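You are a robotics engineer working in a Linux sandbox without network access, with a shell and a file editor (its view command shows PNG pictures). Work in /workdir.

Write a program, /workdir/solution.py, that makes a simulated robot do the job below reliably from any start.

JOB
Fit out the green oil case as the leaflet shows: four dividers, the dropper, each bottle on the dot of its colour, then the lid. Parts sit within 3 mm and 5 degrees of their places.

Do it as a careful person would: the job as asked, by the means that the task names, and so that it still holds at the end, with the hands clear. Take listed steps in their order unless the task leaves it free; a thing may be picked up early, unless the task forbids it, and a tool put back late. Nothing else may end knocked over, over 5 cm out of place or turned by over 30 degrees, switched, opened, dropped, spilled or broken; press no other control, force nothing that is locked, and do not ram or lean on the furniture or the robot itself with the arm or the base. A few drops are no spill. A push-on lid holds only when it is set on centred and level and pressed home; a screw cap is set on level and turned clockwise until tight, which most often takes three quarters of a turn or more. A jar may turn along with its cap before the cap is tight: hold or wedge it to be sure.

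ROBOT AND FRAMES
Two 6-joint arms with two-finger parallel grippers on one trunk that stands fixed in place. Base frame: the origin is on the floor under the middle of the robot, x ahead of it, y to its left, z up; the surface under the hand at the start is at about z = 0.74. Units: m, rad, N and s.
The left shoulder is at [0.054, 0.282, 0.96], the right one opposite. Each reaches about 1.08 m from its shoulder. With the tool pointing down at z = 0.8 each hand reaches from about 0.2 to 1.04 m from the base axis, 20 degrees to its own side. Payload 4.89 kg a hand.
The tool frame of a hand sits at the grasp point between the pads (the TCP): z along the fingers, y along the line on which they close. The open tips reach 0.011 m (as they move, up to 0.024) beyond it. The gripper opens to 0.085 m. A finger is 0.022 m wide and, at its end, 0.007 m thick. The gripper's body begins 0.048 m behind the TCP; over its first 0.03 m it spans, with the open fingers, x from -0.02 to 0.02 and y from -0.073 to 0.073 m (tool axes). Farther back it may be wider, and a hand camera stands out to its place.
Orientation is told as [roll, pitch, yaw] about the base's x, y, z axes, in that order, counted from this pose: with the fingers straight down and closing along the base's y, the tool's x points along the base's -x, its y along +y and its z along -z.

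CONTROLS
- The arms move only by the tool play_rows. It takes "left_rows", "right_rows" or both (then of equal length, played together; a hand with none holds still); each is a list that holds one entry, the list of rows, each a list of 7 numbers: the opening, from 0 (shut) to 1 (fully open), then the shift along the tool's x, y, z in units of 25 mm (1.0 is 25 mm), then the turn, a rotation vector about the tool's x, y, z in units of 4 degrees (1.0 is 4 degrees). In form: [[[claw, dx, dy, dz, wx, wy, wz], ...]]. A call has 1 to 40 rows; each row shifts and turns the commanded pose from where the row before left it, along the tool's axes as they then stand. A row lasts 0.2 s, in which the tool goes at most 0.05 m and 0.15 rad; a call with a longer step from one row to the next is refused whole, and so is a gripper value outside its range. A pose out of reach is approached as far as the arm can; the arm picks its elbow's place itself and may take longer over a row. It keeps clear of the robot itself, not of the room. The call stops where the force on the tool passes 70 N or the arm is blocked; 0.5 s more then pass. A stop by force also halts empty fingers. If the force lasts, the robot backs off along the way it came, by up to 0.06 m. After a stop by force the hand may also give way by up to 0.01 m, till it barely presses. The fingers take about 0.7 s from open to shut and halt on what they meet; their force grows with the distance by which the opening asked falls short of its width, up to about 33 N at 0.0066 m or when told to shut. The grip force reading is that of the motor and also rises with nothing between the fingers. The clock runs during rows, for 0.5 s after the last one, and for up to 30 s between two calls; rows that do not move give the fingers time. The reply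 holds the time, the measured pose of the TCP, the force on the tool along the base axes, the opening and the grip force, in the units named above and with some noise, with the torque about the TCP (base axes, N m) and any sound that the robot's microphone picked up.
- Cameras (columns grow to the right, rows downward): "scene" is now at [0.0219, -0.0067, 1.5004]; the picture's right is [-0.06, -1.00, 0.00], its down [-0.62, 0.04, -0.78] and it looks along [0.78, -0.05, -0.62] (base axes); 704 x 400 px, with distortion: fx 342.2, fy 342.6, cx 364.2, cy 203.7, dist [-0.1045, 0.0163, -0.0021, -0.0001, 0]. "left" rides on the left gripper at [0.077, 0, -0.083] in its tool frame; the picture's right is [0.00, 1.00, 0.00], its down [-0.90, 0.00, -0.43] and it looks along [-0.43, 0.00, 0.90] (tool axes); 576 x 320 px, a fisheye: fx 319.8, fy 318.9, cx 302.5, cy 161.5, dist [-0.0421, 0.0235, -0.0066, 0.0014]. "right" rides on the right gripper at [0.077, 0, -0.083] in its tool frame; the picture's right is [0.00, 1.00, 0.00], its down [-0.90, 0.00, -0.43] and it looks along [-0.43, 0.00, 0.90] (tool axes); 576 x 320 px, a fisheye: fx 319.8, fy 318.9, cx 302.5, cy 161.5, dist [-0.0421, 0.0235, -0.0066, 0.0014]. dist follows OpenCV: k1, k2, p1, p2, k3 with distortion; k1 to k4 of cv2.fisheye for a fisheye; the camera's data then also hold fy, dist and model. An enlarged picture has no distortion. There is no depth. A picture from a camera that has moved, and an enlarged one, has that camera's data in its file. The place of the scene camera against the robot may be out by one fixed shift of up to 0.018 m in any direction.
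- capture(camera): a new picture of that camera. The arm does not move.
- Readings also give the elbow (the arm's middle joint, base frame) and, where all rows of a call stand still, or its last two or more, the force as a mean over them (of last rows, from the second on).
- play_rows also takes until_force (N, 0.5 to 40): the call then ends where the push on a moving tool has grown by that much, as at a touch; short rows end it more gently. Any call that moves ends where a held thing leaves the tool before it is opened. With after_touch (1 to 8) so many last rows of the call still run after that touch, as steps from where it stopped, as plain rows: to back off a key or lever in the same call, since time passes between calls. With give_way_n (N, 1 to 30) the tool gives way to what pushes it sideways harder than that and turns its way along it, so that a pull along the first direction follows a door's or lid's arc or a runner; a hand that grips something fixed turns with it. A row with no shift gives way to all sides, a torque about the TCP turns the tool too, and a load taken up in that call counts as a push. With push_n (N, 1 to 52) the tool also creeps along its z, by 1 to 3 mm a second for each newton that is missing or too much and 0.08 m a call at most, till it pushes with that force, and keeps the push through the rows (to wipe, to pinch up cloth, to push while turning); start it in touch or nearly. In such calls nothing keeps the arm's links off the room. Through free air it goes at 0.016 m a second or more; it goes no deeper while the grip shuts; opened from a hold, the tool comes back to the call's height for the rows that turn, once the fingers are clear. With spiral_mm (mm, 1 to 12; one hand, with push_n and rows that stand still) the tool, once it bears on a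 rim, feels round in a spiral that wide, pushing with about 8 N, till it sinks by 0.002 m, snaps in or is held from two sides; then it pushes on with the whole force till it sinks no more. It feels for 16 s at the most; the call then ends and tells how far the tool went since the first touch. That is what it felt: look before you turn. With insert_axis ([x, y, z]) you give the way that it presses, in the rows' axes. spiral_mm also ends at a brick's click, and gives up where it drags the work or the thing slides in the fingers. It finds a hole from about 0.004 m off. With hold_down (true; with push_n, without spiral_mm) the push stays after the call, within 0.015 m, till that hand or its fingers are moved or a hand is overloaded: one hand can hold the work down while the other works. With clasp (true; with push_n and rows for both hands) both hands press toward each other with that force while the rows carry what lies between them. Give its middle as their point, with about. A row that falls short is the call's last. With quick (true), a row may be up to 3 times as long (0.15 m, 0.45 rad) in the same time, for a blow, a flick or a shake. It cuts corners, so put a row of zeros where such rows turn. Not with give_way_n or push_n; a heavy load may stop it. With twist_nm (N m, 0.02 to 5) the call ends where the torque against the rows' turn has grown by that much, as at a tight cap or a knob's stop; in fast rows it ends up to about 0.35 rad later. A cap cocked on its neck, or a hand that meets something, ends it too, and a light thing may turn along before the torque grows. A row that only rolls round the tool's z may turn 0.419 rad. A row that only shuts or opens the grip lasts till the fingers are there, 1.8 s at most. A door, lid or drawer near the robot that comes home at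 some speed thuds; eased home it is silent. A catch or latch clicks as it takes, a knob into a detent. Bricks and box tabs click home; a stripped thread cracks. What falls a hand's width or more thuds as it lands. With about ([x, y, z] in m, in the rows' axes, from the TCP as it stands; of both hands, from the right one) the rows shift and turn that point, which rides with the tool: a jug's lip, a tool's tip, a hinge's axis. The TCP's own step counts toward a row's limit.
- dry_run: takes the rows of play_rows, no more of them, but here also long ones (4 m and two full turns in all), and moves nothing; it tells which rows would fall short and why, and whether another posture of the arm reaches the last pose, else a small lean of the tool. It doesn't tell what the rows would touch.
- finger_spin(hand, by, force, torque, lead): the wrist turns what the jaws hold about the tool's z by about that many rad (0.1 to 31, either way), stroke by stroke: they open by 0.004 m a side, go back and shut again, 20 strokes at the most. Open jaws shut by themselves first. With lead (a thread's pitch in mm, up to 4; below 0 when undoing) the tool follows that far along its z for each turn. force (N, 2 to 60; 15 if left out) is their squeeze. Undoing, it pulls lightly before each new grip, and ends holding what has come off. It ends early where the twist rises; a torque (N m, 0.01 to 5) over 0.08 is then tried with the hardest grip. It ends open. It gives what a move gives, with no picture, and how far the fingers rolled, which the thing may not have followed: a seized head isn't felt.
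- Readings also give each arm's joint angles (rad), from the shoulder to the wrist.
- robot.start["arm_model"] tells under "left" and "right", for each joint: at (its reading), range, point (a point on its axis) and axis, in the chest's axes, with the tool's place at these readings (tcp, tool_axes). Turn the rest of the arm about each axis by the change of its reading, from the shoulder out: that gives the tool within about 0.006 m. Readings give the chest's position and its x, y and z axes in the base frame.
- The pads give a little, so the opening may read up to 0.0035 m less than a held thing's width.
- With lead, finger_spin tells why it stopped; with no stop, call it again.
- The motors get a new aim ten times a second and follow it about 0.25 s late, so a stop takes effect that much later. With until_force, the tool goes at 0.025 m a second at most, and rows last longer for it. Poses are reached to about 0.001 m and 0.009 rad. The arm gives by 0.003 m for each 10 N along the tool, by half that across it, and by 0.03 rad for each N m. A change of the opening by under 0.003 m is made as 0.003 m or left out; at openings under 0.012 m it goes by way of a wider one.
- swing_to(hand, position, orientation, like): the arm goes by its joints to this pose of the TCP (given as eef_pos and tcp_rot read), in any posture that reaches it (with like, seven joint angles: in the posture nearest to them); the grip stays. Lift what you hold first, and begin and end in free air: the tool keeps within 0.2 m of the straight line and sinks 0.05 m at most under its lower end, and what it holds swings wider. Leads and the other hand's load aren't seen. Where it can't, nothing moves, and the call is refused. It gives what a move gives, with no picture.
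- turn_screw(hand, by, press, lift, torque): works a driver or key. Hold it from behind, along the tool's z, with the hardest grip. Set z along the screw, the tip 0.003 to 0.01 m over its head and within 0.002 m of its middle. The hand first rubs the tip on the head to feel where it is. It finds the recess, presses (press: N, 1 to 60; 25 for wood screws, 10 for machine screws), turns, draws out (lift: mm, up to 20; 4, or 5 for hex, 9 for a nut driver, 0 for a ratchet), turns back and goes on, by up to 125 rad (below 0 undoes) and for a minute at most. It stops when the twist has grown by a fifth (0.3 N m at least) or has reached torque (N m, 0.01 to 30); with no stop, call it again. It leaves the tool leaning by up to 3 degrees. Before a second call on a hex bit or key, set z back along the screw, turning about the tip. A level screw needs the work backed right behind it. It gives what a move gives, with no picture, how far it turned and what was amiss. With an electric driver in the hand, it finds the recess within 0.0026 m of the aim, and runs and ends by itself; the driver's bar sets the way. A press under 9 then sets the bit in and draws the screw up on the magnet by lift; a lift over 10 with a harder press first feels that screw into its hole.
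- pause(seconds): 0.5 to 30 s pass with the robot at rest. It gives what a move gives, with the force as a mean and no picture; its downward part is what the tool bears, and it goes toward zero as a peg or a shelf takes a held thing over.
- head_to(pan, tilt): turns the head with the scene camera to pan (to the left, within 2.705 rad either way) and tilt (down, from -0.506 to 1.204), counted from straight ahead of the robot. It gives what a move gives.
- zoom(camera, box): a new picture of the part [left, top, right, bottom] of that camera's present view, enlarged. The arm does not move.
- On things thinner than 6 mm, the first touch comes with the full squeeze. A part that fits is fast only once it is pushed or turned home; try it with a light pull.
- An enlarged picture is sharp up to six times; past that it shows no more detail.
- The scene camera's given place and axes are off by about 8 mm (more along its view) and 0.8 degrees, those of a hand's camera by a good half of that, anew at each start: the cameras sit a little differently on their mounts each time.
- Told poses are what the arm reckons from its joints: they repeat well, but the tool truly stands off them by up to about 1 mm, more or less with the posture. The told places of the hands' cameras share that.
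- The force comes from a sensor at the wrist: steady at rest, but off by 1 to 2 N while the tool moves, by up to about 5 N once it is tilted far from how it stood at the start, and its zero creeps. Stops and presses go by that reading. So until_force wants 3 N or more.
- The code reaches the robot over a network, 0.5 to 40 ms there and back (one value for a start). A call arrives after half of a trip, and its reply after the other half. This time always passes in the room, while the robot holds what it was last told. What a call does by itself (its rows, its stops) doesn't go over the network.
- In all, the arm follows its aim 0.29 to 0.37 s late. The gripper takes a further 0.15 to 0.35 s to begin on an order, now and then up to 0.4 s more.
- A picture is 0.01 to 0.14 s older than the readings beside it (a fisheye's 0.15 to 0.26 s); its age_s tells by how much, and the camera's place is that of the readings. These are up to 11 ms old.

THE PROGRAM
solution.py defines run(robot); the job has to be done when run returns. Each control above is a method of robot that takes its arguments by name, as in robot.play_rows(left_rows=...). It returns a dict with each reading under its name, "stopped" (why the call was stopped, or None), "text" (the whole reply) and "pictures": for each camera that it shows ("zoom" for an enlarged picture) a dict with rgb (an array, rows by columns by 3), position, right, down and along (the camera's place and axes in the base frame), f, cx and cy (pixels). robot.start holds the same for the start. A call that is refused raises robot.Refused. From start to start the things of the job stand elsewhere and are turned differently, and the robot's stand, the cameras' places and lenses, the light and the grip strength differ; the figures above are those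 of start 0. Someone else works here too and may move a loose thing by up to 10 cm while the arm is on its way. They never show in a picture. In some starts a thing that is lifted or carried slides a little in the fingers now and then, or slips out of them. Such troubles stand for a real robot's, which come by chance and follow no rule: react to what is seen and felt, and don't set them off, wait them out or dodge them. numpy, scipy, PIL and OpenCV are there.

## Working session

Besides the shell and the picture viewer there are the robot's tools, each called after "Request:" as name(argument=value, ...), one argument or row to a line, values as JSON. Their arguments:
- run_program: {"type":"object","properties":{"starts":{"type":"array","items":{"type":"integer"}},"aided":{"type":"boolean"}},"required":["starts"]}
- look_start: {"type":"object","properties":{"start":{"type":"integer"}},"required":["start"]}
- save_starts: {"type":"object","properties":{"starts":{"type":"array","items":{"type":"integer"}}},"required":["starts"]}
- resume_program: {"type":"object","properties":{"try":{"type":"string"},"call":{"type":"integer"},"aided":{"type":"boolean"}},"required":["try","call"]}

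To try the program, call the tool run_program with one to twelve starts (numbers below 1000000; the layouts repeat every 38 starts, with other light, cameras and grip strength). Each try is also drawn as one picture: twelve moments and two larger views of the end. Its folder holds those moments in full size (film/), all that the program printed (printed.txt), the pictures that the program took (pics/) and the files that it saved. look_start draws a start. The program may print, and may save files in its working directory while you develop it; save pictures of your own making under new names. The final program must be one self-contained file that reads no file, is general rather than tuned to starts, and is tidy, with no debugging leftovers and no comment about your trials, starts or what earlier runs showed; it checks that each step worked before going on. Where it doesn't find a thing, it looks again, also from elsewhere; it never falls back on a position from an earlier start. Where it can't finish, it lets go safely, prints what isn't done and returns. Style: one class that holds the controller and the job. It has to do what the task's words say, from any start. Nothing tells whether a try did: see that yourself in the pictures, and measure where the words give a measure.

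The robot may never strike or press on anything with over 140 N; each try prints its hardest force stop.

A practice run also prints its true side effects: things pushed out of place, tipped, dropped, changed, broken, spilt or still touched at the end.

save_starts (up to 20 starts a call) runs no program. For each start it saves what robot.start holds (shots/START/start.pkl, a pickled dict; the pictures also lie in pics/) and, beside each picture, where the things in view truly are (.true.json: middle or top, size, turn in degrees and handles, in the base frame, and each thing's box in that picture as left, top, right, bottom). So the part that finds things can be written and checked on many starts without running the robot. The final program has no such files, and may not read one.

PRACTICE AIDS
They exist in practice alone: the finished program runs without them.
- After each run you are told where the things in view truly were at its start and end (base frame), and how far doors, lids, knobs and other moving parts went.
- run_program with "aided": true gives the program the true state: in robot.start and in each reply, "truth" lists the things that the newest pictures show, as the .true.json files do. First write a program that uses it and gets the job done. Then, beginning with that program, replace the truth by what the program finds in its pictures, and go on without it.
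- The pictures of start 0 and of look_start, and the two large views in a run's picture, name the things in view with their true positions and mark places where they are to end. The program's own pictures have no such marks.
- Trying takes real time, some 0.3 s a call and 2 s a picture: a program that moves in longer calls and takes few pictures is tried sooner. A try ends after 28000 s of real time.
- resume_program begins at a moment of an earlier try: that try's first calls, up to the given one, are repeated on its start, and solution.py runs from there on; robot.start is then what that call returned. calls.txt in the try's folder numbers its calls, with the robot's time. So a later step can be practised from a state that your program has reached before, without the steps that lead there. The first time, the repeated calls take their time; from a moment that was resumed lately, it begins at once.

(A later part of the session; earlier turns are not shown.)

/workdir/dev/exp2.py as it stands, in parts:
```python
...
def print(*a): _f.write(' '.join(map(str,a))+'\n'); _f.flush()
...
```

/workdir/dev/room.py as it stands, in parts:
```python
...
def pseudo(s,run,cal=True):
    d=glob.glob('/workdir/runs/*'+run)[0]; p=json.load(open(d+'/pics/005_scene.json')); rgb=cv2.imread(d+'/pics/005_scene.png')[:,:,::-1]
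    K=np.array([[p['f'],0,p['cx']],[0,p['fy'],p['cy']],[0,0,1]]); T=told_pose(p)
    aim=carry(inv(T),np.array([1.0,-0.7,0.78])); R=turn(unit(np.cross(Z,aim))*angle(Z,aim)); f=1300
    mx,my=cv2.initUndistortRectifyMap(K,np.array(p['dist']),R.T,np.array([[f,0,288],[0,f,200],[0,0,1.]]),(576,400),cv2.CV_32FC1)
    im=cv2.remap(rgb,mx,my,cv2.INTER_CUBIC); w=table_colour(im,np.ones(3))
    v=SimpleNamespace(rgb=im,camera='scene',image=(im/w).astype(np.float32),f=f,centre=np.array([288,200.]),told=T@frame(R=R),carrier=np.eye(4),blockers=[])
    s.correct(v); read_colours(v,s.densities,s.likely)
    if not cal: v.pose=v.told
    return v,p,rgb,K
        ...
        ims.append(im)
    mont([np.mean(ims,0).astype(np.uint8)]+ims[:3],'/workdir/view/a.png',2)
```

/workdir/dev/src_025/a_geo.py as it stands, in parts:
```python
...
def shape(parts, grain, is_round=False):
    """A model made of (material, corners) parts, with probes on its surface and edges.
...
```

Request:
run_program(
  starts=[114,115,116,117,118,119,120,121,124,125,126,127],
  aided=false,
)

```text
start 114: the program ran to its end; ended at 873 s after 477 calls; force stops 0; side effects: none; picture: runs/025_start114/film.png
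truly, at the start (base frame, m): oil case middle [0.833, -0.025, 0.764], turned -144.0 degrees; pale divider middle [0.769, 0.259, 0.763], turned -93.0 degrees; dark divider middle [0.823, 0.256, 0.763], turned -93.0 degrees; pale divider middle [0.742, 0.26, 0.763], turned -93.0 degrees; dark divider middle [0.796, 0.257, 0.763], turned -93.0 degrees; glass dropper middle [0.974, -0.424, 0.756], turned 79.0 degrees; lavender bottle middle [0.863, -0.139, 0.753], turned -6.0 degrees; eucalyptus bottle middle [0.746, -0.309, 0.777], turned -171.0 degrees; tea tree bottle middle [0.949, -0.38, 0.777], turned -113.0 degrees; peppermint bottle middle [0.641, -0.26, 0.77], turned 43.0 degrees; lemon bottle middle [0.888, -0.426, 0.777], turned -40.0 degrees; mandarin bottle middle [0.833, -0.294, 0.777], turned 139.0 degrees; clove bottle middle [0.686, -0.406, 0.77], turned 13.0 degrees; geranium bottle middle [1.05, -0.337, 0.752], turned 86.0 degrees; frankincense bottle middle [0.995, -0.222, 0.777], turned 122.0 degrees; oil case lid middle [0.927, 0.328, 0.78], turned -176.0 degrees
truly, at the end (base frame, m): oil case middle [0.634, -0.001, 0.764], turned -145.0 degrees; pale divider middle [0.633, 0.022, 0.761], turned -144.0 degrees; dark divider middle [0.659, 0.016, 0.761], turned 126.0 degrees; pale divider middle [0.656, -0.011, 0.761], turned -144.0 degrees; dark divider middle [0.63, -0.005, 0.761], turned 125.0 degrees; glass dropper middle [0.589, -0.036, 0.786], turned -144.0 degrees; lavender bottle middle [0.696, -0.007, 0.776], turned 124.0 degrees; eucalyptus bottle middle [0.668, -0.027, 0.776], turned -144.0 degrees; tea tree bottle middle [0.638, -0.048, 0.776], turned -83.0 degrees; peppermint bottle middle [0.674, 0.027, 0.776], turned 81.0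 degrees; lemon bottle middle [0.645, 0.006, 0.776], turned -37.0 degrees; mandarin bottle middle [0.615, -0.015, 0.776], turned -137.0 degrees; clove bottle middle [0.651, 0.059, 0.776], turned 21.0 degrees; geranium bottle middle [0.621, 0.039, 0.776], turned 10.0 degrees; frankincense bottle middle [0.593, 0.018, 0.776], turned -83.0 degrees; oil case lid middle [0.634, -0.002, 0.802], turned -145.0 degrees
The case is fitted out and closed.

start 115: the program ran to its end; ended at 808 s after 448 calls; force stops 0; side effects: none; picture: runs/025_start115/film.png
truly, at the start (base frame, m): oil case middle [0.814, -0.043, 0.764], turned 91.0 degrees; pale divider middle [0.727, 0.199, 0.763], turned -94.0 degrees; dark divider middle [0.781, 0.196, 0.763], turned -94.0 degrees; pale divider middle [0.7, 0.201, 0.763], turned -94.0 degrees; dark divider middle [0.754, 0.198, 0.763], turned -94.0 degrees; glass dropper middle [0.961, -0.349, 0.748], turned 6.0 degrees; lavender bottle middle [0.96, -0.236, 0.77], turned 173.0 degrees; eucalyptus bottle middle [0.609, -0.252, 0.77], turned -112.0 degrees; tea tree bottle middle [0.942, -0.432, 0.777], turned -79.0 degrees; peppermint bottle middle [0.691, -0.383, 0.777], turned -154.0 degrees; lemon bottle middle [0.895, -0.186, 0.77], turned 116.0 degrees; mandarin bottle middle [0.848, -0.292, 0.777], turned 72.0 degrees; clove bottle middle [0.708, -0.17, 0.752], turned -180.0 degrees; geranium bottle middle [0.848, -0.372, 0.777], turned -44.0 degrees; frankincense bottle middle [0.893, -0.408, 0.777], turned 95.0 degrees; oil case lid middle [0.886, 0.269, 0.78], turned 90.0 degrees
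truly, at the end (base frame, m): oil case middle [0.599, -0.028, 0.764], turned 110.0 degrees; pale divider middle [0.622, -0.033, 0.761], turned -70.0 degrees; dark divider middle [0.61, -0.057, 0.761], turned 20.0 degrees; pale divider middle [0.584, -0.047, 0.761], turned -70.0 degrees; dark divider middle [0.597, -0.023, 0.761], turned 20.0 degrees; glass dropper middle [0.58, 0.025, 0.786], turned -70.0 degrees; eucalyptus bottle middle [0.565, -0.054, 0.776], turned -55.0 degrees; tea tree bottle middle [0.554, -0.019, 0.776], turned -56.0 degrees; peppermint bottle middle [0.616, -0.074, 0.776], turned -175.0 degrees; lemon bottle middle [0.604, -0.04, 0.776], turned 170.0 degrees; mandarin bottle middle [0.591, -0.006, 0.776], turned 49.0 degrees; clove bottle middle [0.653, -0.059, 0.776], turned -146.0 degrees; geranium bottle middle [0.641, -0.026, 0.776], turned -145.0 degrees; frankincense bottle middle [0.629, 0.008, 0.776], turned 123.0 degrees; oil case lid middle [0.598, -0.029, 0.802], turned 110.0 degrees
The case is fitted out and closed.

start 116: the program ran to its end; ended at 762 s after 441 calls; force stops 0; side effects: none; picture: runs/025_start116/film.png
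truly, at the start (base frame, m): oil case middle [0.868, 0.096, 0.764], turned 174.0 degrees; pale divider middle [0.72, 0.393, 0.763], turned -99.0 degrees; dark divider middle [0.774, 0.384, 0.763], turned -99.0 degrees; pale divider middle [0.694, 0.397, 0.763], turned -99.0 degrees; dark divider middle [0.747, 0.388, 0.763], turned -99.0 degrees; glass dropper middle [0.815, -0.315, 0.762], turned -90.0 degrees; lavender bottle middle [0.934, -0.213, 0.777], turned -120.0 degrees; eucalyptus bottle middle [0.665, -0.307, 0.77], turned 30.0 degrees; tea tree bottle middle [0.9, -0.046, 0.752], turned -1.0 degrees; peppermint bottle middle [0.737, -0.05, 0.752], turned 179.0 degrees; lemon bottle middle [0.866, -0.353, 0.77], turned 61.0 degrees; mandarin bottle middle [0.859, -0.155, 0.777], turned -100.0 degrees; clove bottle middle [0.604, -0.205, 0.77], turned -8.0 degrees; geranium bottle middle [0.933, -0.338, 0.777], turned -113.0 degrees; frankincense bottle middle [0.852, -0.262, 0.777], turned 67.0 degrees; oil case lid middle [0.905, 0.44, 0.779], turned -111.0 degrees
truly, at the end (base frame, m): oil case middle [0.59, 0.011, 0.764], turned 160.0 degrees; pale divider middle [0.608, 0.026, 0.761], turned 160.0 degrees; dark divider middle [0.618, 0.001, 0.761], turned 70.0 degrees; pale divider middle [0.595, -0.012, 0.761], turned 160.0 degrees; dark divider middle [0.584, 0.013, 0.761], turned 70.0 degrees; glass dropper middle [0.536, 0.031, 0.786], turned 160.0 degrees; lavender bottle middle [0.622, -0.043, 0.776], turned -123.0 degrees; eucalyptus bottle middle [0.589, -0.03, 0.776], turned 54.0 degrees; tea tree bottle middle [0.554, -0.018, 0.776], turned -152.0 degrees; peppermint bottle middle [0.635, -0.006, 0.776], turned -37.0 degrees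; lemon bottle middle [0.602, 0.007, 0.776], turned 97.0 degrees; mandarin bottle middle [0.568, 0.02, 0.776], turned -80.0 degrees; clove bottle middle [0.65, 0.032, 0.776], turned 9.0 degrees; geranium bottle middle [0.616, 0.044, 0.776], turned -82.0 degrees; frankincense bottle middle [0.582, 0.057, 0.776], turned 96.0 degrees; oil case lid middle [0.59, 0.01, 0.802], turned 160.0 degrees
The case is fitted out and closed.

start 117: the program ran to its end; ended at 1812 s after 992 calls; force stops 0; side effects: none; picture: runs/025_start117/film.png
truly, at the start (base frame, m): oil case middle [0.785, -0.039, 0.764], turned 114.0 degrees; pale divider middle [0.739, 0.247, 0.763], turned -90.0 degrees; dark divider middle [0.793, 0.247, 0.763], turned -90.0 degrees; pale divider middle [0.712, 0.247, 0.763], turned -90.0 degrees; dark divider middle [0.766, 0.247, 0.763], turned -90.0 degrees; glass dropper middle [0.822, -0.325, 0.764], turned -23.0 degrees; lavender bottle middle [0.793, -0.17, 0.752], turned 0.0 degrees; eucalyptus bottle middle [0.692, -0.241, 0.777], turned 121.0 degrees; tea tree bottle middle [0.91, -0.154, 0.752], turned -179.0 degrees; peppermint bottle middle [0.738, -0.454, 0.77], turned -163.0 degrees; lemon bottle middle [0.938, -0.439, 0.777], turned -115.0 degrees; mandarin bottle middle [0.928, -0.283, 0.777], turned -57.0 degrees; clove bottle middle [0.582, -0.218, 0.77], turned 63.0 degrees; geranium bottle middle [0.852, -0.187, 0.77], turned -68.0 degrees; frankincense bottle middle [0.992, -0.315, 0.753], turned -90.0 degrees; oil case lid middle [0.934, 0.273, 0.78], turned -93.0 degrees
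truly, at the end (base frame, m): oil case middle [0.632, 0.0, 0.764], turned 113.0 degrees; pale divider middle [0.655, -0.003, 0.761], turned -67.0 degrees; dark divider middle [0.645, -0.028, 0.761], turned 23.0 degrees; pale divider middle [0.619, -0.019, 0.761], turned 113.0 degrees; dark divider middle [0.63, 0.006, 0.761], turned 23.0 degrees; glass dropper middle [0.609, 0.053, 0.786], turned -67.0 degrees; lavender bottle middle [0.615, -0.06, 0.776], turned -98.0 degrees; eucalyptus bottle middle [0.6, -0.027, 0.776], turned -172.0 degrees; tea tree bottle middle [0.587, 0.006, 0.776], turned -15.0 degrees; peppermint bottle middle [0.652, -0.044, 0.776], turned -83.0 degrees; lemon bottle middle [0.638, -0.011, 0.776], turned -37.0 degrees; mandarin bottle middle [0.623, 0.022, 0.776], turned -82.0 degrees; clove bottle middle [0.687, -0.028, 0.776], turned 36.0 degrees; geranium bottle middle [0.675, 0.005, 0.776], turned -15.0 degrees; frankincense bottle middle [0.659, 0.038, 0.776], turned 17.0 degrees; oil case lid middle [0.632, 0.0, 0.802], turned -67.0 degrees
The case is fitted out and closed.

start 118: the program ran to its end; ended at 780 s after 438 calls; force stops 0; side effects: none; picture: runs/025_start118/film.png
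truly, at the start (base frame, m): oil case middle [0.885, -0.074, 0.764], turned -175.0 degrees; pale divider middle [0.785, 0.273, 0.763], turned -91.0 degrees; dark divider middle [0.839, 0.271, 0.763], turned -91.0 degrees; pale divider middle [0.758, 0.273, 0.763], turned -91.0 degrees; dark divider middle [0.812, 0.272, 0.763], turned -91.0 degrees; glass dropper middle [0.865, -0.415, 0.762], turned -90.0 degrees; lavender bottle middle [0.831, -0.228, 0.777], turned -104.0 degrees; eucalyptus bottle middle [0.678, -0.332, 0.77], turned 169.0 degrees; tea tree bottle middle [0.887, -0.167, 0.767], turned 46.0 degrees; peppermint bottle middle [0.653, -0.189, 0.77], turned -148.0 degrees; lemon bottle middle [0.979, -0.351, 0.777], turned 151.0 degrees; mandarin bottle middle [0.82, -0.358, 0.777], turned 100.0 degrees; clove bottle middle [0.628, -0.292, 0.77], turned -124.0 degrees; geranium bottle middle [0.831, -0.284, 0.777], turned 99.0 degrees; frankincense bottle middle [1.009, -0.417, 0.77], turned -103.0 degrees; oil case lid middle [1.001, 0.324, 0.78], turned -142.0 degrees
truly, at the end (base frame, m): oil case middle [0.634, -0.001, 0.764], turned -160.0 degrees; pale divider middle [0.638, 0.022, 0.761], turned -160.0 degrees; dark divider middle [0.662, 0.009, 0.761], turned 110.0 degrees; pale divider middle [0.652, -0.016, 0.761], turned -160.0 degrees; dark divider middle [0.628, -0.003, 0.761], turned 111.0 degrees; glass dropper middle [0.581, -0.021, 0.786], turned -160.0 degrees; lavender bottle middle [0.693, -0.022, 0.776], turned -85.0 degrees; eucalyptus bottle middle [0.66, -0.034, 0.776], turned -163.0 degrees; tea tree bottle middle [0.625, -0.047, 0.776], turned 149.0 degrees; peppermint bottle middle [0.679, 0.016, 0.776], turned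 -89.0 degrees; lemon bottle middle [0.646, 0.004, 0.776], turned 155.0 degrees; mandarin bottle middle [0.611, -0.01, 0.776], turned 173.0 degrees; clove bottle middle [0.665, 0.053, 0.776], turned -66.0 degrees; geranium bottle middle [0.632, 0.04, 0.776], turned 97.0 degrees; frankincense bottle middle [0.599, 0.029, 0.776], turned 51.0 degrees; oil case lid middle [0.634, -0.001, 0.802], turned -160.0 degrees
The case is fitted out and closed.

start 119: the program ran to its end; ended at 890 s after 494 calls; force stops 0; side effects: none; picture: runs/025_start119/film.png
truly, at the start (base frame, m): oil case middle [0.863, 0.016, 0.764], turned 171.0 degrees; pale divider middle [0.726, 0.263, 0.763], turned -91.0 degrees; dark divider middle [0.78, 0.262, 0.763], turned -91.0 degrees; pale divider middle [0.699, 0.263, 0.763], turned -91.0 degrees; dark divider middle [0.753, 0.263, 0.763], turned -91.0 degrees; glass dropper middle [0.818, -0.148, 0.757], turned 178.0 degrees; lavender bottle middle [0.848, -0.305, 0.777], turned -119.0 degrees; eucalyptus bottle middle [0.705, -0.37, 0.777], turned -105.0 degrees; tea tree bottle middle [0.926, -0.42, 0.752], turned 179.0 degrees; peppermint bottle middle [0.611, -0.229, 0.77], turned 113.0 degrees; lemon bottle middle [0.858, -0.164, 0.777], turned 128.0 degrees; mandarin bottle middle [0.996, -0.331, 0.752], turned -89.0 degrees; clove bottle middle [0.694, -0.303, 0.777], turned -12.0 degrees; geranium bottle middle [0.774, -0.196, 0.777], turned -167.0 degrees; frankincense bottle middle [0.939, -0.258, 0.777], turned 6.0 degrees; oil case lid middle [0.905, 0.342, 0.78], turned -151.0 degrees
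truly, at the end (base frame, m): oil case middle [0.633, 0.0, 0.764], turned 160.0 degrees; pale divider middle [0.651, 0.015, 0.761], turned -20.0 degrees; dark divider middle [0.661, -0.01, 0.761], turned 70.0 degrees; pale divider middle [0.637, -0.023, 0.761], turned -20.0 degrees; dark divider middle [0.627, 0.002, 0.761], turned 70.0 degrees; glass dropper middle [0.579, 0.019, 0.786], turned 160.0 degrees; lavender bottle middle [0.665, -0.054, 0.776], turned -103.0 degrees; eucalyptus bottle middle [0.63, -0.041, 0.776], turned -94.0 degrees; tea tree bottle middle [0.597, -0.029, 0.776], turned 83.0 degrees; peppermint bottle middle [0.679, -0.016, 0.776], turned 129.0 degrees; lemon bottle middle [0.645, -0.003, 0.776], turned -128.0 degrees; mandarin bottle middle [0.61, 0.008, 0.776], turned 176.0 degrees; clove bottle middle [0.692, 0.021, 0.776], turned 11.0 degrees; geranium bottle middle [0.658, 0.034, 0.776], turned -148.0 degrees; frankincense bottle middle [0.624, 0.046, 0.776], turned 37.0 degrees; oil case lid middle [0.633, 0.0, 0.802], turned 160.0 degrees
The case is fitted out and closed.

start 120: the program ran to its end; ended at 825 s after 458 calls; force stops 0; side effects: none; picture: runs/025_start120/film.png
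truly, at the start (base frame, m): oil case middle [0.802, -0.112, 0.764], turned 146.0 degrees; pale divider middle [0.72, 0.248, 0.763], turned -95.0 degrees; dark divider middle [0.774, 0.243, 0.763], turned -95.0 degrees; pale divider middle [0.693, 0.251, 0.763], turned -95.0 degrees; dark divider middle [0.747, 0.246, 0.763], turned -95.0 degrees; glass dropper middle [0.732, -0.473, 0.756], turned -32.0 degrees; lavender bottle middle [0.99, -0.361, 0.753], turned -93.0 degrees; eucalyptus bottle middle [0.632, -0.432, 0.752], turned 88.0 degrees; tea tree bottle middle [0.857, -0.212, 0.752], turned 147.0 degrees; peppermint bottle middle [0.637, -0.293, 0.77], turned -96.0 degrees; lemon bottle middle [0.852, -0.34, 0.777], turned 2.0 degrees; mandarin bottle middle [0.925, -0.459, 0.777], turned -155.0 degrees; clove bottle middle [0.697, -0.334, 0.777], turned 48.0 degrees; geranium bottle middle [0.812, -0.44, 0.777], turned 147.0 degrees; frankincense bottle middle [0.821, -0.503, 0.77], turned 155.0 degrees; oil case lid middle [0.884, 0.235, 0.78], turned 178.0 degrees
truly, at the end (base frame, m): oil case middle [0.625, 0.001, 0.764], turned 146.0 degrees; pale divider middle [0.646, 0.011, 0.761], turned 146.0 degrees; dark divider middle [0.649, -0.016, 0.761], turned -124.0 degrees; pale divider middle [0.623, -0.023, 0.761], turned 146.0 degrees; dark divider middle [0.619, 0.004, 0.761], turned -123.0 degrees; glass dropper middle [0.578, 0.034, 0.786], turned 146.0 degrees; lavender bottle middle [0.642, -0.059, 0.776], turned 43.0 degrees; eucalyptus bottle middle [0.612, -0.039, 0.776], turned 7.0 degrees; tea tree bottle middle [0.582, -0.019, 0.776], turned -97.0 degrees; peppermint bottle middle [0.665, -0.026, 0.776], turned -2.0 degrees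; lemon bottle middle [0.635, -0.005, 0.776], turned 12.0 degrees; mandarin bottle middle [0.605, 0.013, 0.776], turned -139.0 degrees; clove bottle middle [0.687, 0.007, 0.776], turned 73.0 degrees; geranium bottle middle [0.658, 0.027, 0.776], turned 176.0 degrees; frankincense bottle middle [0.627, 0.047, 0.776], turned -163.0 degrees; oil case lid middle [0.625, 0.001, 0.802], turned 147.0 degrees
The case is fitted out and closed.

start 121: the program ran to its end; ended at 843 s after 472 calls; force stops 0; side effects: none; picture: runs/025_start121/film.png
truly, at the start (base frame, m): oil case middle [0.863, 0.059, 0.764], turned -166.0 degrees; pale divider middle [0.733, 0.312, 0.763], turned -92.0 degrees; dark divider middle [0.787, 0.311, 0.763], turned -92.0 degrees; pale divider middle [0.706, 0.313, 0.763], turned -92.0 degrees; dark divider middle [0.76, 0.312, 0.763], turned -92.0 degrees; glass dropper middle [0.912, -0.358, 0.757], turned -161.0 degrees; lavender bottle middle [0.812, -0.389, 0.777], turned -28.0 degrees; eucalyptus bottle middle [0.698, -0.175, 0.777], turned -61.0 degrees; tea tree bottle middle [0.935, -0.283, 0.777], turned 85.0 degrees; peppermint bottle middle [0.649, -0.238, 0.77], turned 35.0 degrees; lemon bottle middle [0.829, -0.135, 0.77], turned -150.0 degrees; mandarin bottle middle [0.764, -0.439, 0.752], turned 180.0 degrees; clove bottle middle [0.715, -0.435, 0.753], turned -4.0 degrees; geranium bottle middle [0.92, -0.136, 0.77], turned 88.0 degrees; frankincense bottle middle [0.976, -0.237, 0.752], turned -100.0 degrees; oil case lid middle [0.884, 0.308, 0.78], turned -92.0 degrees
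truly, at the end (base frame, m): oil case middle [0.633, -0.001, 0.764], turned -161.0 degrees; pale divider middle [0.638, 0.022, 0.761], turned -161.0 degrees; dark divider middle [0.661, 0.009, 0.761], turned 109.0 degrees; pale divider middle [0.651, -0.016, 0.761], turned -161.0 degrees; dark divider middle [0.628, -0.003, 0.761], turned 109.0 degrees; glass dropper middle [0.58, -0.02, 0.786], turned -161.0 degrees; lavender bottle middle [0.693, -0.023, 0.776], turned 5.0 degrees; eucalyptus bottle middle [0.658, -0.035, 0.776], turned -56.0 degrees; tea tree bottle middle [0.625, -0.047, 0.776], turned 95.0 degrees; peppermint bottle middle [0.679, 0.015, 0.776], turned 94.0 degrees; lemon bottle middle [0.645, 0.003, 0.776], turned -102.0 degrees; mandarin bottle middle [0.611, -0.009, 0.776], turned -156.0 degrees; clove bottle middle [0.667, 0.054, 0.776], turned 103.0 degrees; geranium bottle middle [0.632, 0.041, 0.776], turned 67.0 degrees; frankincense bottle middle [0.598, 0.028, 0.776], turned -114.0 degrees; oil case lid middle [0.634, -0.001, 0.802], turned -161.0 degrees
The case is fitted out and closed.

start 124: the program ran to its end; ended at 756 s after 428 calls; force stops 0; side effects: none; picture: runs/025_start124/film.png
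truly, at the start (base frame, m): oil case middle [0.847, -0.042, 0.764], turned 153.0 degrees; pale divider middle [0.728, 0.221, 0.763], turned -83.0 degrees; dark divider middle [0.782, 0.228, 0.763], turned -83.0 degrees; pale divider middle [0.701, 0.218, 0.763], turned -83.0 degrees; dark divider middle [0.755, 0.225, 0.763], turned -83.0 degrees; glass dropper middle [0.986, -0.415, 0.748], turned 47.0 degrees; lavender bottle middle [0.829, -0.167, 0.753], turned 20.0 degrees; eucalyptus bottle middle [0.698, -0.362, 0.777], turned 56.0 degrees; tea tree bottle middle [0.959, -0.369, 0.77], turned 82.0 degrees; peppermint bottle middle [0.603, -0.245, 0.77], turned 123.0 degrees; lemon bottle middle [0.862, -0.276, 0.777], turned -101.0 degrees; mandarin bottle middle [0.761, -0.482, 0.752], turned 178.0 degrees; clove bottle middle [0.653, -0.278, 0.77], turned -68.0 degrees; geranium bottle middle [0.893, -0.428, 0.777], turned 18.0 degrees; frankincense bottle middle [0.977, -0.226, 0.768], turned 115.0 degrees; oil case lid middle [0.902, 0.313, 0.779], turned 100.0 degrees
truly, at the end (base frame, m): oil case middle [0.626, -0.017, 0.764], turned 153.0 degrees; pale divider middle [0.646, -0.005, 0.761], turned 153.0 degrees; dark divider middle [0.653, -0.031, 0.761], turned -117.0 degrees; pale divider middle [0.628, -0.041, 0.761], turned 153.0 degrees; dark divider middle [0.621, -0.014, 0.761], turned -117.0 degrees; glass dropper middle [0.575, 0.01, 0.786], turned 153.0 degrees; lavender bottle middle [0.65, -0.075, 0.776], turned 76.0 degrees; eucalyptus bottle middle [0.618, -0.058, 0.776], turned 77.0 degrees; tea tree bottle middle [0.586, -0.041, 0.775], turned 94.0 degrees; peppermint bottle middle [0.669, -0.039, 0.775], turned 137.0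 degrees; lemon bottle middle [0.636, -0.023, 0.776], turned -87.0 degrees; mandarin bottle middle [0.605, -0.006, 0.776], turned -48.0 degrees; clove bottle middle [0.687, -0.004, 0.776], turned 33.0 degrees; geranium bottle middle [0.655, 0.013, 0.776], turned 137.0 degrees; frankincense bottle middle [0.624, 0.028, 0.776], turned 78.0 degrees; oil case lid middle [0.625, -0.017, 0.802], turned 153.0 degrees
The case is fitted out and closed.

start 125: the program ran to its end; ended at 1003 s after 537 calls; force stops 0; side effects: none; picture: runs/025_start125/film.png
truly, at the start (base frame, m): oil case middle [0.872, 0.13, 0.764], turned -52.0 degrees; pale divider middle [0.781, 0.407, 0.763], turned -90.0 degrees; dark divider middle [0.835, 0.407, 0.763], turned -90.0 degrees; pale divider middle [0.754, 0.407, 0.763], turned -90.0 degrees; dark divider middle [0.808, 0.407, 0.763], turned -90.0 degrees; glass dropper middle [1.108, -0.233, 0.748], turned -149.0 degrees; lavender bottle middle [1.046, -0.178, 0.752], turned 87.0 degrees; eucalyptus bottle middle [0.68, -0.126, 0.77], turned 25.0 degrees; tea tree bottle middle [0.939, -0.239, 0.777], turned 120.0 degrees; peppermint bottle middle [0.751, -0.191, 0.777], turned 44.0 degrees; lemon bottle middle [0.88, -0.001, 0.752], turned 175.0 degrees; mandarin bottle middle [0.795, -0.007, 0.752], turned -1.0 degrees; clove bottle middle [0.695, -0.29, 0.752], turned -93.0 degrees; geranium bottle middle [0.945, -0.085, 0.777], turned -104.0 degrees; frankincense bottle middle [0.908, -0.163, 0.777], turned 38.0 degrees; oil case lid middle [0.944, 0.439, 0.78], turned 169.0 degrees
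truly, at the end (base frame, m): oil case middle [0.607, 0.017, 0.764], turned -51.0 degrees; pale divider middle [0.584, 0.014, 0.761], turned 129.0 degrees; dark divider middle [0.588, 0.041, 0.761], turned 39.0 degrees; pale divider middle [0.615, 0.039, 0.761], turned 129.0 degrees; dark divider middle [0.61, 0.012, 0.761], turned -141.0 degrees; lavender bottle middle [0.608, 0.079, 0.776], turned -18.0 degrees; eucalyptus bottle middle [0.631, 0.051, 0.776], turned 38.0 degrees; tea tree bottle middle [0.654, 0.024, 0.776], turned 156.0 degrees; peppermint bottle middle [0.577, 0.054, 0.776], turned 24.0 degrees; lemon bottle middle [0.6, 0.027, 0.776], turned 101.0 degrees; mandarin bottle middle [0.622, -0.001, 0.776], turned -59.0 degrees; clove bottle middle [0.546, 0.029, 0.776], turned 58.0 degrees; geranium bottle middle [0.569, 0.001, 0.776], turned -91.0 degrees; frankincense bottle middle [0.591, -0.026, 0.775], turned 51.0 degrees; oil case lid middle [0.607, 0.017, 0.802], turned 129.0 degrees; folded blue t-shirt middle [0.665, -0.61, 0.771], turned -89.0 degrees
The case is fitted out and closed.

start 126: the program ran to its end; ended at 899 s after 498 calls; force stops 0; side effects: none; picture: runs/025_start126/film.png
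truly, at the start (base frame, m): oil case middle [0.856, -0.094, 0.764], turned -71.0 degrees; pale divider middle [0.731, 0.153, 0.763], turned -89.0 degrees; dark divider middle [0.785, 0.154, 0.763], turned -89.0 degrees; pale divider middle [0.704, 0.152, 0.763], turned -89.0 degrees; dark divider middle [0.758, 0.153, 0.763], turned -89.0 degrees; glass dropper middle [0.823, -0.407, 0.764], turned -176.0 degrees; lavender bottle middle [0.995, -0.473, 0.752], turned -92.0 degrees; eucalyptus bottle middle [0.694, -0.485, 0.777], turned 157.0 degrees; tea tree bottle middle [0.977, -0.286, 0.768], turned 117.0 degrees; peppermint bottle middle [0.587, -0.315, 0.77], turned -135.0 degrees; lemon bottle middle [0.991, -0.359, 0.753], turned -87.0 degrees; mandarin bottle middle [0.909, -0.471, 0.777], turned 150.0 degrees; clove bottle middle [0.637, -0.315, 0.77], turned 179.0 degrees; geranium bottle middle [0.902, -0.204, 0.752], turned 180.0 degrees; frankincense bottle middle [0.998, -0.427, 0.752], turned -90.0 degrees; oil case lid middle [0.932, 0.236, 0.779], turned -92.0 degrees
truly, at the end (base frame, m): oil case middle [0.589, -0.053, 0.764], turned -70.0 degrees; pale divider middle [0.566, -0.049, 0.761], turned -70.0 degrees; dark divider middle [0.579, -0.025, 0.761], turned 20.0 degrees; pale divider middle [0.604, -0.035, 0.761], turned 110.0 degrees; dark divider middle [0.591, -0.059, 0.761], turned 20.0 degrees; glass dropper middle [0.609, -0.107, 0.786], turned -70.0 degrees; lavender bottle middle [0.61, 0.005, 0.776], turned -64.0 degrees; eucalyptus bottle middle [0.623, -0.029, 0.776], turned -130.0 degrees; peppermint bottle middle [0.574, -0.008, 0.776], turned -54.0 degrees; lemon bottle middle [0.585, -0.041, 0.776], turned -144.0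 degrees; mandarin bottle middle [0.598, -0.076, 0.776], turned 141.0 degrees; clove bottle middle [0.536, -0.021, 0.776], turned -107.0 degrees; oil case lid middle [0.59, -0.053, 0.802], turned -70.0 degrees
The case is fitted out and closed.

start 127: the program ran to its end; ended at 1002 s after 538 calls; force stops 0; side effects: none; picture: runs/025_start127/film.png
truly, at the start (base frame, m): oil case middle [0.847, -0.012, 0.764], turned -10.0 degrees; pale divider middle [0.724, 0.292, 0.763], turned -100.0 degrees; dark divider middle [0.777, 0.282, 0.763], turned -100.0 degrees; pale divider middle [0.697, 0.297, 0.763], turned -100.0 degrees; dark divider middle [0.75, 0.287, 0.763], turned -100.0 degrees; glass dropper middle [0.758, -0.329, 0.756], turned 160.0 degrees; lavender bottle middle [0.815, -0.305, 0.777], turned -115.0 degrees; eucalyptus bottle middle [0.7, -0.103, 0.753], turned 178.0 degrees; tea tree bottle middle [0.805, -0.137, 0.77], turned 149.0 degrees; peppermint bottle middle [0.636, -0.194, 0.752], turned -92.0 degrees; lemon bottle middle [1.002, -0.216, 0.752], turned -94.0 degrees; mandarin bottle middle [0.815, -0.185, 0.777], turned -100.0 degrees; clove bottle middle [0.655, -0.27, 0.752], turned -89.0 degrees; geranium bottle middle [0.928, -0.168, 0.777], turned 61.0 degrees; frankincense bottle middle [0.9, -0.377, 0.777], turned -34.0 degrees; oil case lid middle [0.872, 0.265, 0.78], turned -100.0 degrees
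truly, at the end (base frame, m): oil case middle [0.617, 0.046, 0.764], turned -20.0 degrees; pale divider middle [0.599, 0.031, 0.761], turned 160.0 degrees; dark divider middle [0.589, 0.056, 0.761], turned 70.0 degrees; pale divider middle [0.613, 0.069, 0.761], turned 160.0 degrees; dark divider middle [0.623, 0.044, 0.761], turned 70.0 degrees; glass dropper middle [0.672, 0.027, 0.786], turned -20.0 degrees; lavender bottle middle [0.586, 0.099, 0.776], turned -96.0 degrees; eucalyptus bottle middle [0.618, 0.088, 0.776], turned 98.0 degrees; tea tree bottle middle [0.653, 0.075, 0.776], turned 114.0 degrees; peppermint bottle middle [0.572, 0.062, 0.776], turned -147.0 degrees; lemon bottle middle [0.607, 0.049, 0.776], turned -50.0 degrees; mandarin bottle middle [0.64, 0.038, 0.776], turned -81.0 degrees; clove bottle middle [0.56, 0.025, 0.776], turned 101.0 degrees; geranium bottle middle [0.593, 0.013, 0.776], turned 77.0 degrees; frankincense bottle middle [0.627, 0.0, 0.776], turned -6.0 degrees; oil case lid middle [0.617, 0.046, 0.802], turned 160.0 degrees
The case is fitted out and closed.
```

```bash
cd /workdir/dev; cat > judge.py <<'EOF'
"""lines: start | case x y yaw | 4 dividers x y yaw (pale dark pale dark) | dropper x y yaw | 9 bottles x y | lid x y yaw ; mm; n = not listed"""
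import sys,numpy as np
B=dict(purple=(-36,40),blue=(0,40),teal=(36,40),green=(-36,0),yellow=(0,0),orange=(36,0),red=(-36,-40),pink=(0,-40),white=(36,-40))
for line in open(sys.argv[1]):
    if not line.strip(): continue
    s,c,d,dr,b,l=[np.array([float('nan' if x=='n' else x) for x in p.split()]) for p in line.split('|')]
    a=np.radians(c[2]); R=np.array([[np.cos(a),np.sin(a)],[-np.sin(a),np.cos(a)]]); loc=lambda p:R@(p[:2]-c[:2])+(12,0)
    dy=lambda y,off:abs((y-c[2]-off+90)%180-90); e=[]; ang=[]
    for k,p in enumerate(d.reshape(4,3)):
        e.append(min(np.linalg.norm(loc(p)-np.array((18,0) if k%2 else (0,20))*g) for g in(1,-1))); ang.append(dy(p[2],90*(k%2)))
    e.append(np.linalg.norm(loc(dr)-(69,0))); ang.append(dy(dr[2],0))
    e+=[np.linalg.norm(loc(p)-w) for p,w in zip(b.reshape(9,2),B.values())]
    e.append(np.linalg.norm(loc(l)-(12,0))); ang.append(dy(l[2],0))
    print(int(s[0]),'max %.1f mm %.0f deg'%(np.nanmax(e),np.nanmax(ang)),' '.join('%.1f'%x for x in e))
EOF
cat > j025.txt <<'EOF'
114|634 -1 -145|633 22 -144 659 16 126 656 -11 -144 630 -5 125|589 -36 -144|696 -7 668 -27 638 -48 674 27 645 6 615 -15 651 59 621 39 593 18|634 -2 -145
115|599 -28 110|622 -33 -70 610 -57 20 584 -47 -70 597 -23 20|580 25 -70|n n 565 -54 554 -19 616 -74 604 -40 591 -6 653 -59 641 -26 629 8|598 -29 110
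116|590 11 160|608 26 160 618 1 70 595 -12 160 584 13 70|536 31 160|622 -43 589 -30 554 -18 635 -6 602 7 568 20 650 32 616 44 582 57|590 10 160
117|632 0 113|655 -3 -67 645 -28 23 619 -19 113 630 6 23|609 53 -67|615 -60 600 -27 587 6 652 -44 638 -11 623 22 687 -28 675 5 659 38|632 0 -67
118|634 -1 -160|638 22 -160 662 9 110 652 -16 -160 628 -3 111|581 -21 -160|693 -22 660 -34 625 -47 679 16 646 4 611 -10 665 53 632 40 599 29|634 -1 -160
119|633 0 160|651 15 -20 661 -10 70 637 -23 -20 627 2 70|579 19 160|665 -54 630 -41 597 -29 679 -16 645 -3 610 8 692 21 658 34 624 46|633 0 160
120|625 1 146|646 11 146 649 -16 -124 623 -23 146 619 4 -123|578 34 146|642 -59 612 -39 582 -19 665 -26 635 -5 605 13 687 7 658 27 627 47|625 1 147
121|633 -1 -161|638 22 -161 661 9 109 651 -16 -161 628 -3 109|580 -20 -161|693 -23 658 -35 625 -47 679 15 645 3 611 -9 667 54 632 41 598 28|634 -1 -161
124|626 -17 153|646 -5 153 653 -31 -117 628 -41 153 621 -14 -117|575 10 153|650 -75 618 -58 586 -41 669 -39 636 -23 605 -6 687 -4 655 13 624 28|625 -17 153
125|607 17 -51|584 14 129 588 41 39 615 39 129 610 12 -141|n n n|608 79 631 51 654 24 577 54 600 27 622 -1 546 29 569 1 591 -26|607 17 129
126|589 -53 -70|566 -49 -70 579 -25 20 604 -35 110 591 -59 20|609 -107 -70|610 5 623 -29 n n 574 -8 585 -41 598 -76 536 -21 n n n n|590 -53 -70
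127|617 46 -20|599 31 160 589 56 70 613 69 160 623 44 70|672 27 -20|586 99 618 88 653 75 572 62 607 49 640 38 560 25 593 13 627 0|617 46 160
EOF
python3 judge.py j025.txt; cd ../runs; grep -c "left the tool" 025_*/calls.txt; head -c 600 025_start117/calls.txt; ls 025_start126/pics | tail -8
```

```text
114 max 2.9 mm 1 deg 0.7 0.5 0.9 1.1 2.9 0.8 1.2 0.9 0.8 1.2 0.7 0.7 0.4 1.6 1.0
115 max 1.4 mm 0 deg 0.6 1.1 0.9 0.6 0.7 nan 1.2 0.8 1.1 1.2 0.6 0.4 0.5 0.7 1.4
116 max 1.6 mm 0 deg 0.3 0.3 0.6 0.4 0.7 0.6 1.6 0.4 0.6 0.7 1.0 1.2 1.1 0.9 1.0
117 max 1.5 mm 0 deg 0.3 1.3 0.7 0.6 0.9 1.1 0.4 1.3 1.3 1.3 0.4 0.8 1.5 0.5 0.0
118 max 1.4 mm 1 deg 0.4 0.3 0.3 0.4 0.8 0.3 1.1 0.2 0.6 1.2 0.9 0.4 0.8 1.4 0.0
119 max 1.3 mm 0 deg 0.3 0.3 0.4 0.4 0.7 0.6 0.9 0.4 1.0 1.3 0.5 0.3 0.5 0.2 0.0
120 max 1.4 mm 1 deg 0.2 0.9 1.0 1.1 1.2 0.4 0.6 0.8 0.3 0.7 1.4 0.4 0.8 0.7 0.0
121 max 2.3 mm 0 deg 0.2 0.4 0.1 0.7 1.0 1.6 0.6 1.7 0.7 0.7 0.7 2.3 0.7 1.2 1.0
124 max 2.0 mm 0 deg 0.4 0.5 0.8 0.4 1.1 0.8 0.5 0.9 0.3 0.9 0.4 0.9 0.2 2.0 1.0
125 max 0.9 mm 0 deg 0.3 0.7 0.1 0.8 nan 0.5 0.7 0.9 0.4 0.9 0.7 0.3 0.7 0.8 0.0
126 max 1.4 mm 0 deg 0.4 0.3 0.3 0.4 0.7 0.8 1.1 nan 1.4 0.7 0.9 1.2 nan nan 1.0
127 max 1.8 mm 0 deg 0.3 0.3 0.4 0.4 1.5 1.1 1.4 0.4 0.4 1.7 0.5 1.8 1.1 1.1 0.0
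025_start114/calls.txt:0
025_start115/calls.txt:0
025_start116/calls.txt:0
025_start117/calls.txt:0
025_start118/calls.txt:0
025_start119/calls.txt:0
025_start120/calls.txt:0
025_start121/calls.txt:0
025_start124/calls.txt:0
025_start125/calls.txt:0
025_start126/calls.txt:0
025_start127/calls.txt:0
1 4.9 s play_rows
2 7.6 s play_rows
3 8.7 s head_to
4 8.7 s capture
5 8.8 s zoom
6 9.7 s zoom
7 14.2 s play_rows
8 14.2 s zoom
9 17.3 s play_rows
10 17.3 s zoom
11 20.3 s play_rows
12 20.3 s zoom
13 22.6 s play_rows
14 22.6 s zoom
15 25.9 s play_rows
16 25.9 s zoom
17 31.2 s play_rows
18 31.2 s zoom
19 34.0 s play_rows
20 34.0 s zoom
21 36.4 s play_rows
22 36.4 s zoom
23 38.8 s play_rows
24 38.8 s zoom
25 42.0 s play_rows
26 45.7 s play_rows
27 45.7 s zoom
28 48.7 s play_rows
29 48.7 s zoom
30 51.7 s play_rows
31 51.7 s zoom
32 53.9 s play_rows
33 53.9 s zoom
34 57.1 s play_rows
35 57.1 s zoom534_zoom.json
534_zoom.png
535_zoom.json
535_zoom.png
545_zoom.json
545_zoom.png
547_zoom.json
547_zoom.png
```

View /workdir/runs/025_start117/film.png

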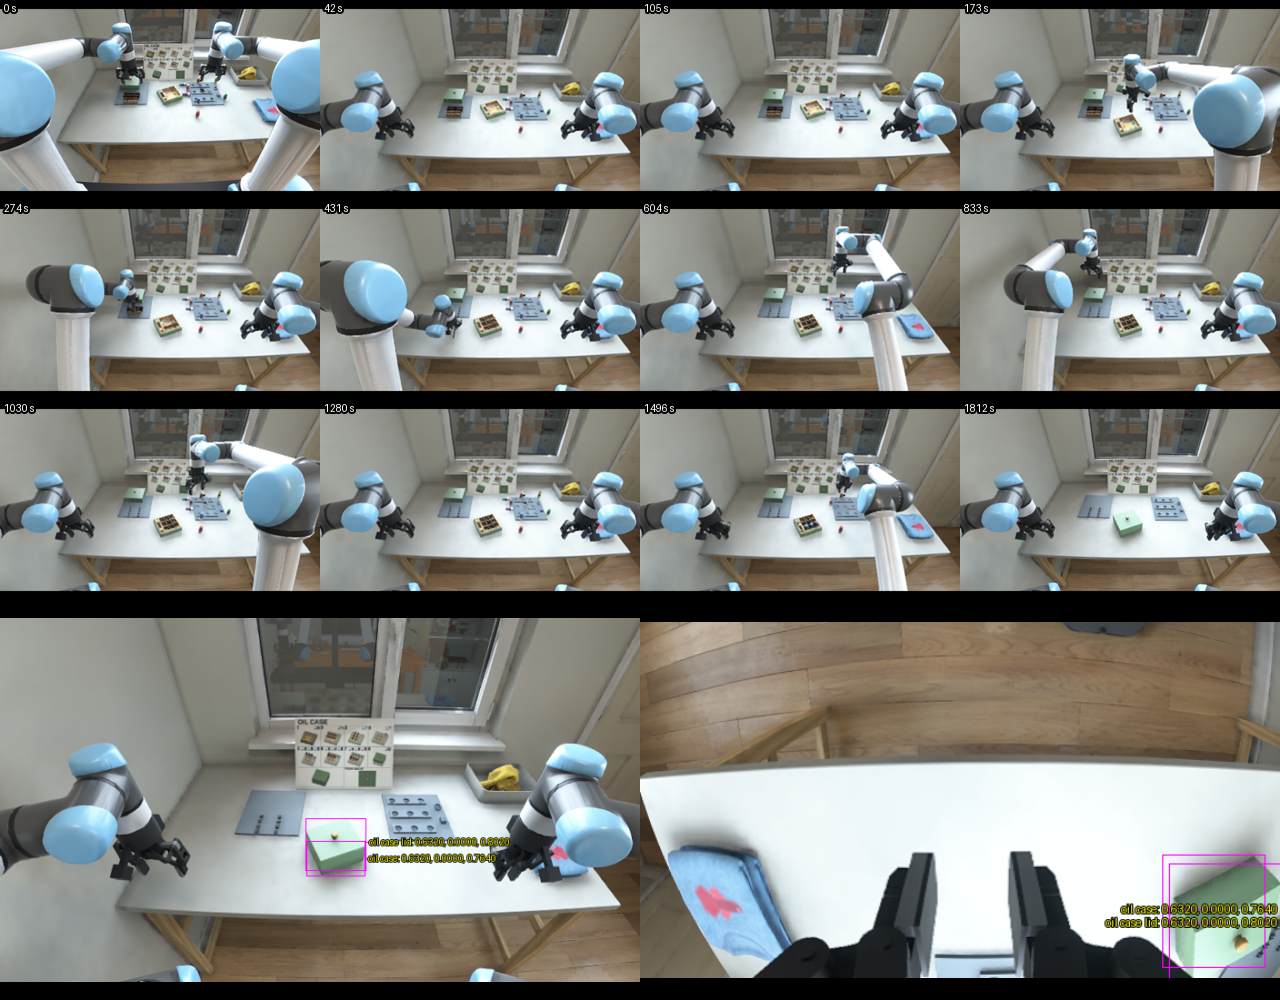

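```bash
cd /workdir/dev; cat mont.py; cat > pv.py <<'EOF'
"""pv.py RUN T0 T1 [STEP] [COLS] [SIZE]: montage of a final run's own pictures between two robot times"""
import sys,glob,cv2,numpy as np,json,os
d=sorted(glob.glob('/workdir/runs/*'+sys.argv[1]))[-1]; t0,t1=map(float,sys.argv[2:4]); step,cols,size=([int(a) for a in sys.argv[4:]]+[1,8,200][len(sys.argv)-4:])
calls=[l.split() for l in open(d+'/calls.txt')]
z=[(int(c[0]),float(c[1])) for c in calls if c[3] in('zoom','capture')]
fs=sorted(glob.glob(d+'/pics/*.png'),key=lambda f:int(os.path.basename(f).split('_')[0]))[-len(z):]
ims=[]
for f,(n,t) in [p for p in zip(fs,z) if t0<=p[1][1]<=t1][::step]:
    im=cv2.imread(f); k=size/max(im.shape[:2]); im=cv2.resize(im,None,fx=k,fy=k,interpolation=cv2.INTER_AREA); o=np.zeros((size,size,3),np.uint8); o[:im.shape[0],:im.shape[1]]=im[:size,:size]
    cv2.putText(o,'%s t%.0f'%(os.path.basename(f).split('_')[0],t),(3,12),0,0.45,(0,0,255),1); ims.append(o)
ims+=[ims[0]*0]*(-len(ims)%cols)
cv2.imwrite('/workdir/view/a.png',np.vstack([np.hstack(ims[i:i+cols]) for i in range(0,len(ims),cols)])); print(len(z),len(glob.glob(d+'/pics/*.png')),len(ims))
EOF
python3 pv.py 025_start117 470 760 1 10 160; ls ../runs/025_start117/pics | head -8
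```

```text
import sys
from PIL import Image
def mont(files,out,cols=2,scale=1):
    ims=[Image.open(f) if isinstance(f,str) else Image.fromarray(f) for f in files]
    if scale!=1: ims=[i.resize((int(i.width*scale),int(i.height*scale)),Image.LANCZOS) for i in ims]
    w=max(i.width for i in ims);h=max(i.height for i in ims)
    W=Image.new('RGB',(w*cols,h*((len(ims)+cols-1)//cols)))
    for k,i in enumerate(ims): W.paste(i,((k%cols)*w,(k//cols)*h))
    W.save(out)
if __name__=='__main__':
    mont(sys.argv[4:],sys.argv[1],int(sys.argv[2]),float(sys.argv[3]))
413 416 90
000_left.json
000_left.png
000_right.json
000_right.png
000_scene.json
000_scene.png
005_scene.json
005_scene.png
```

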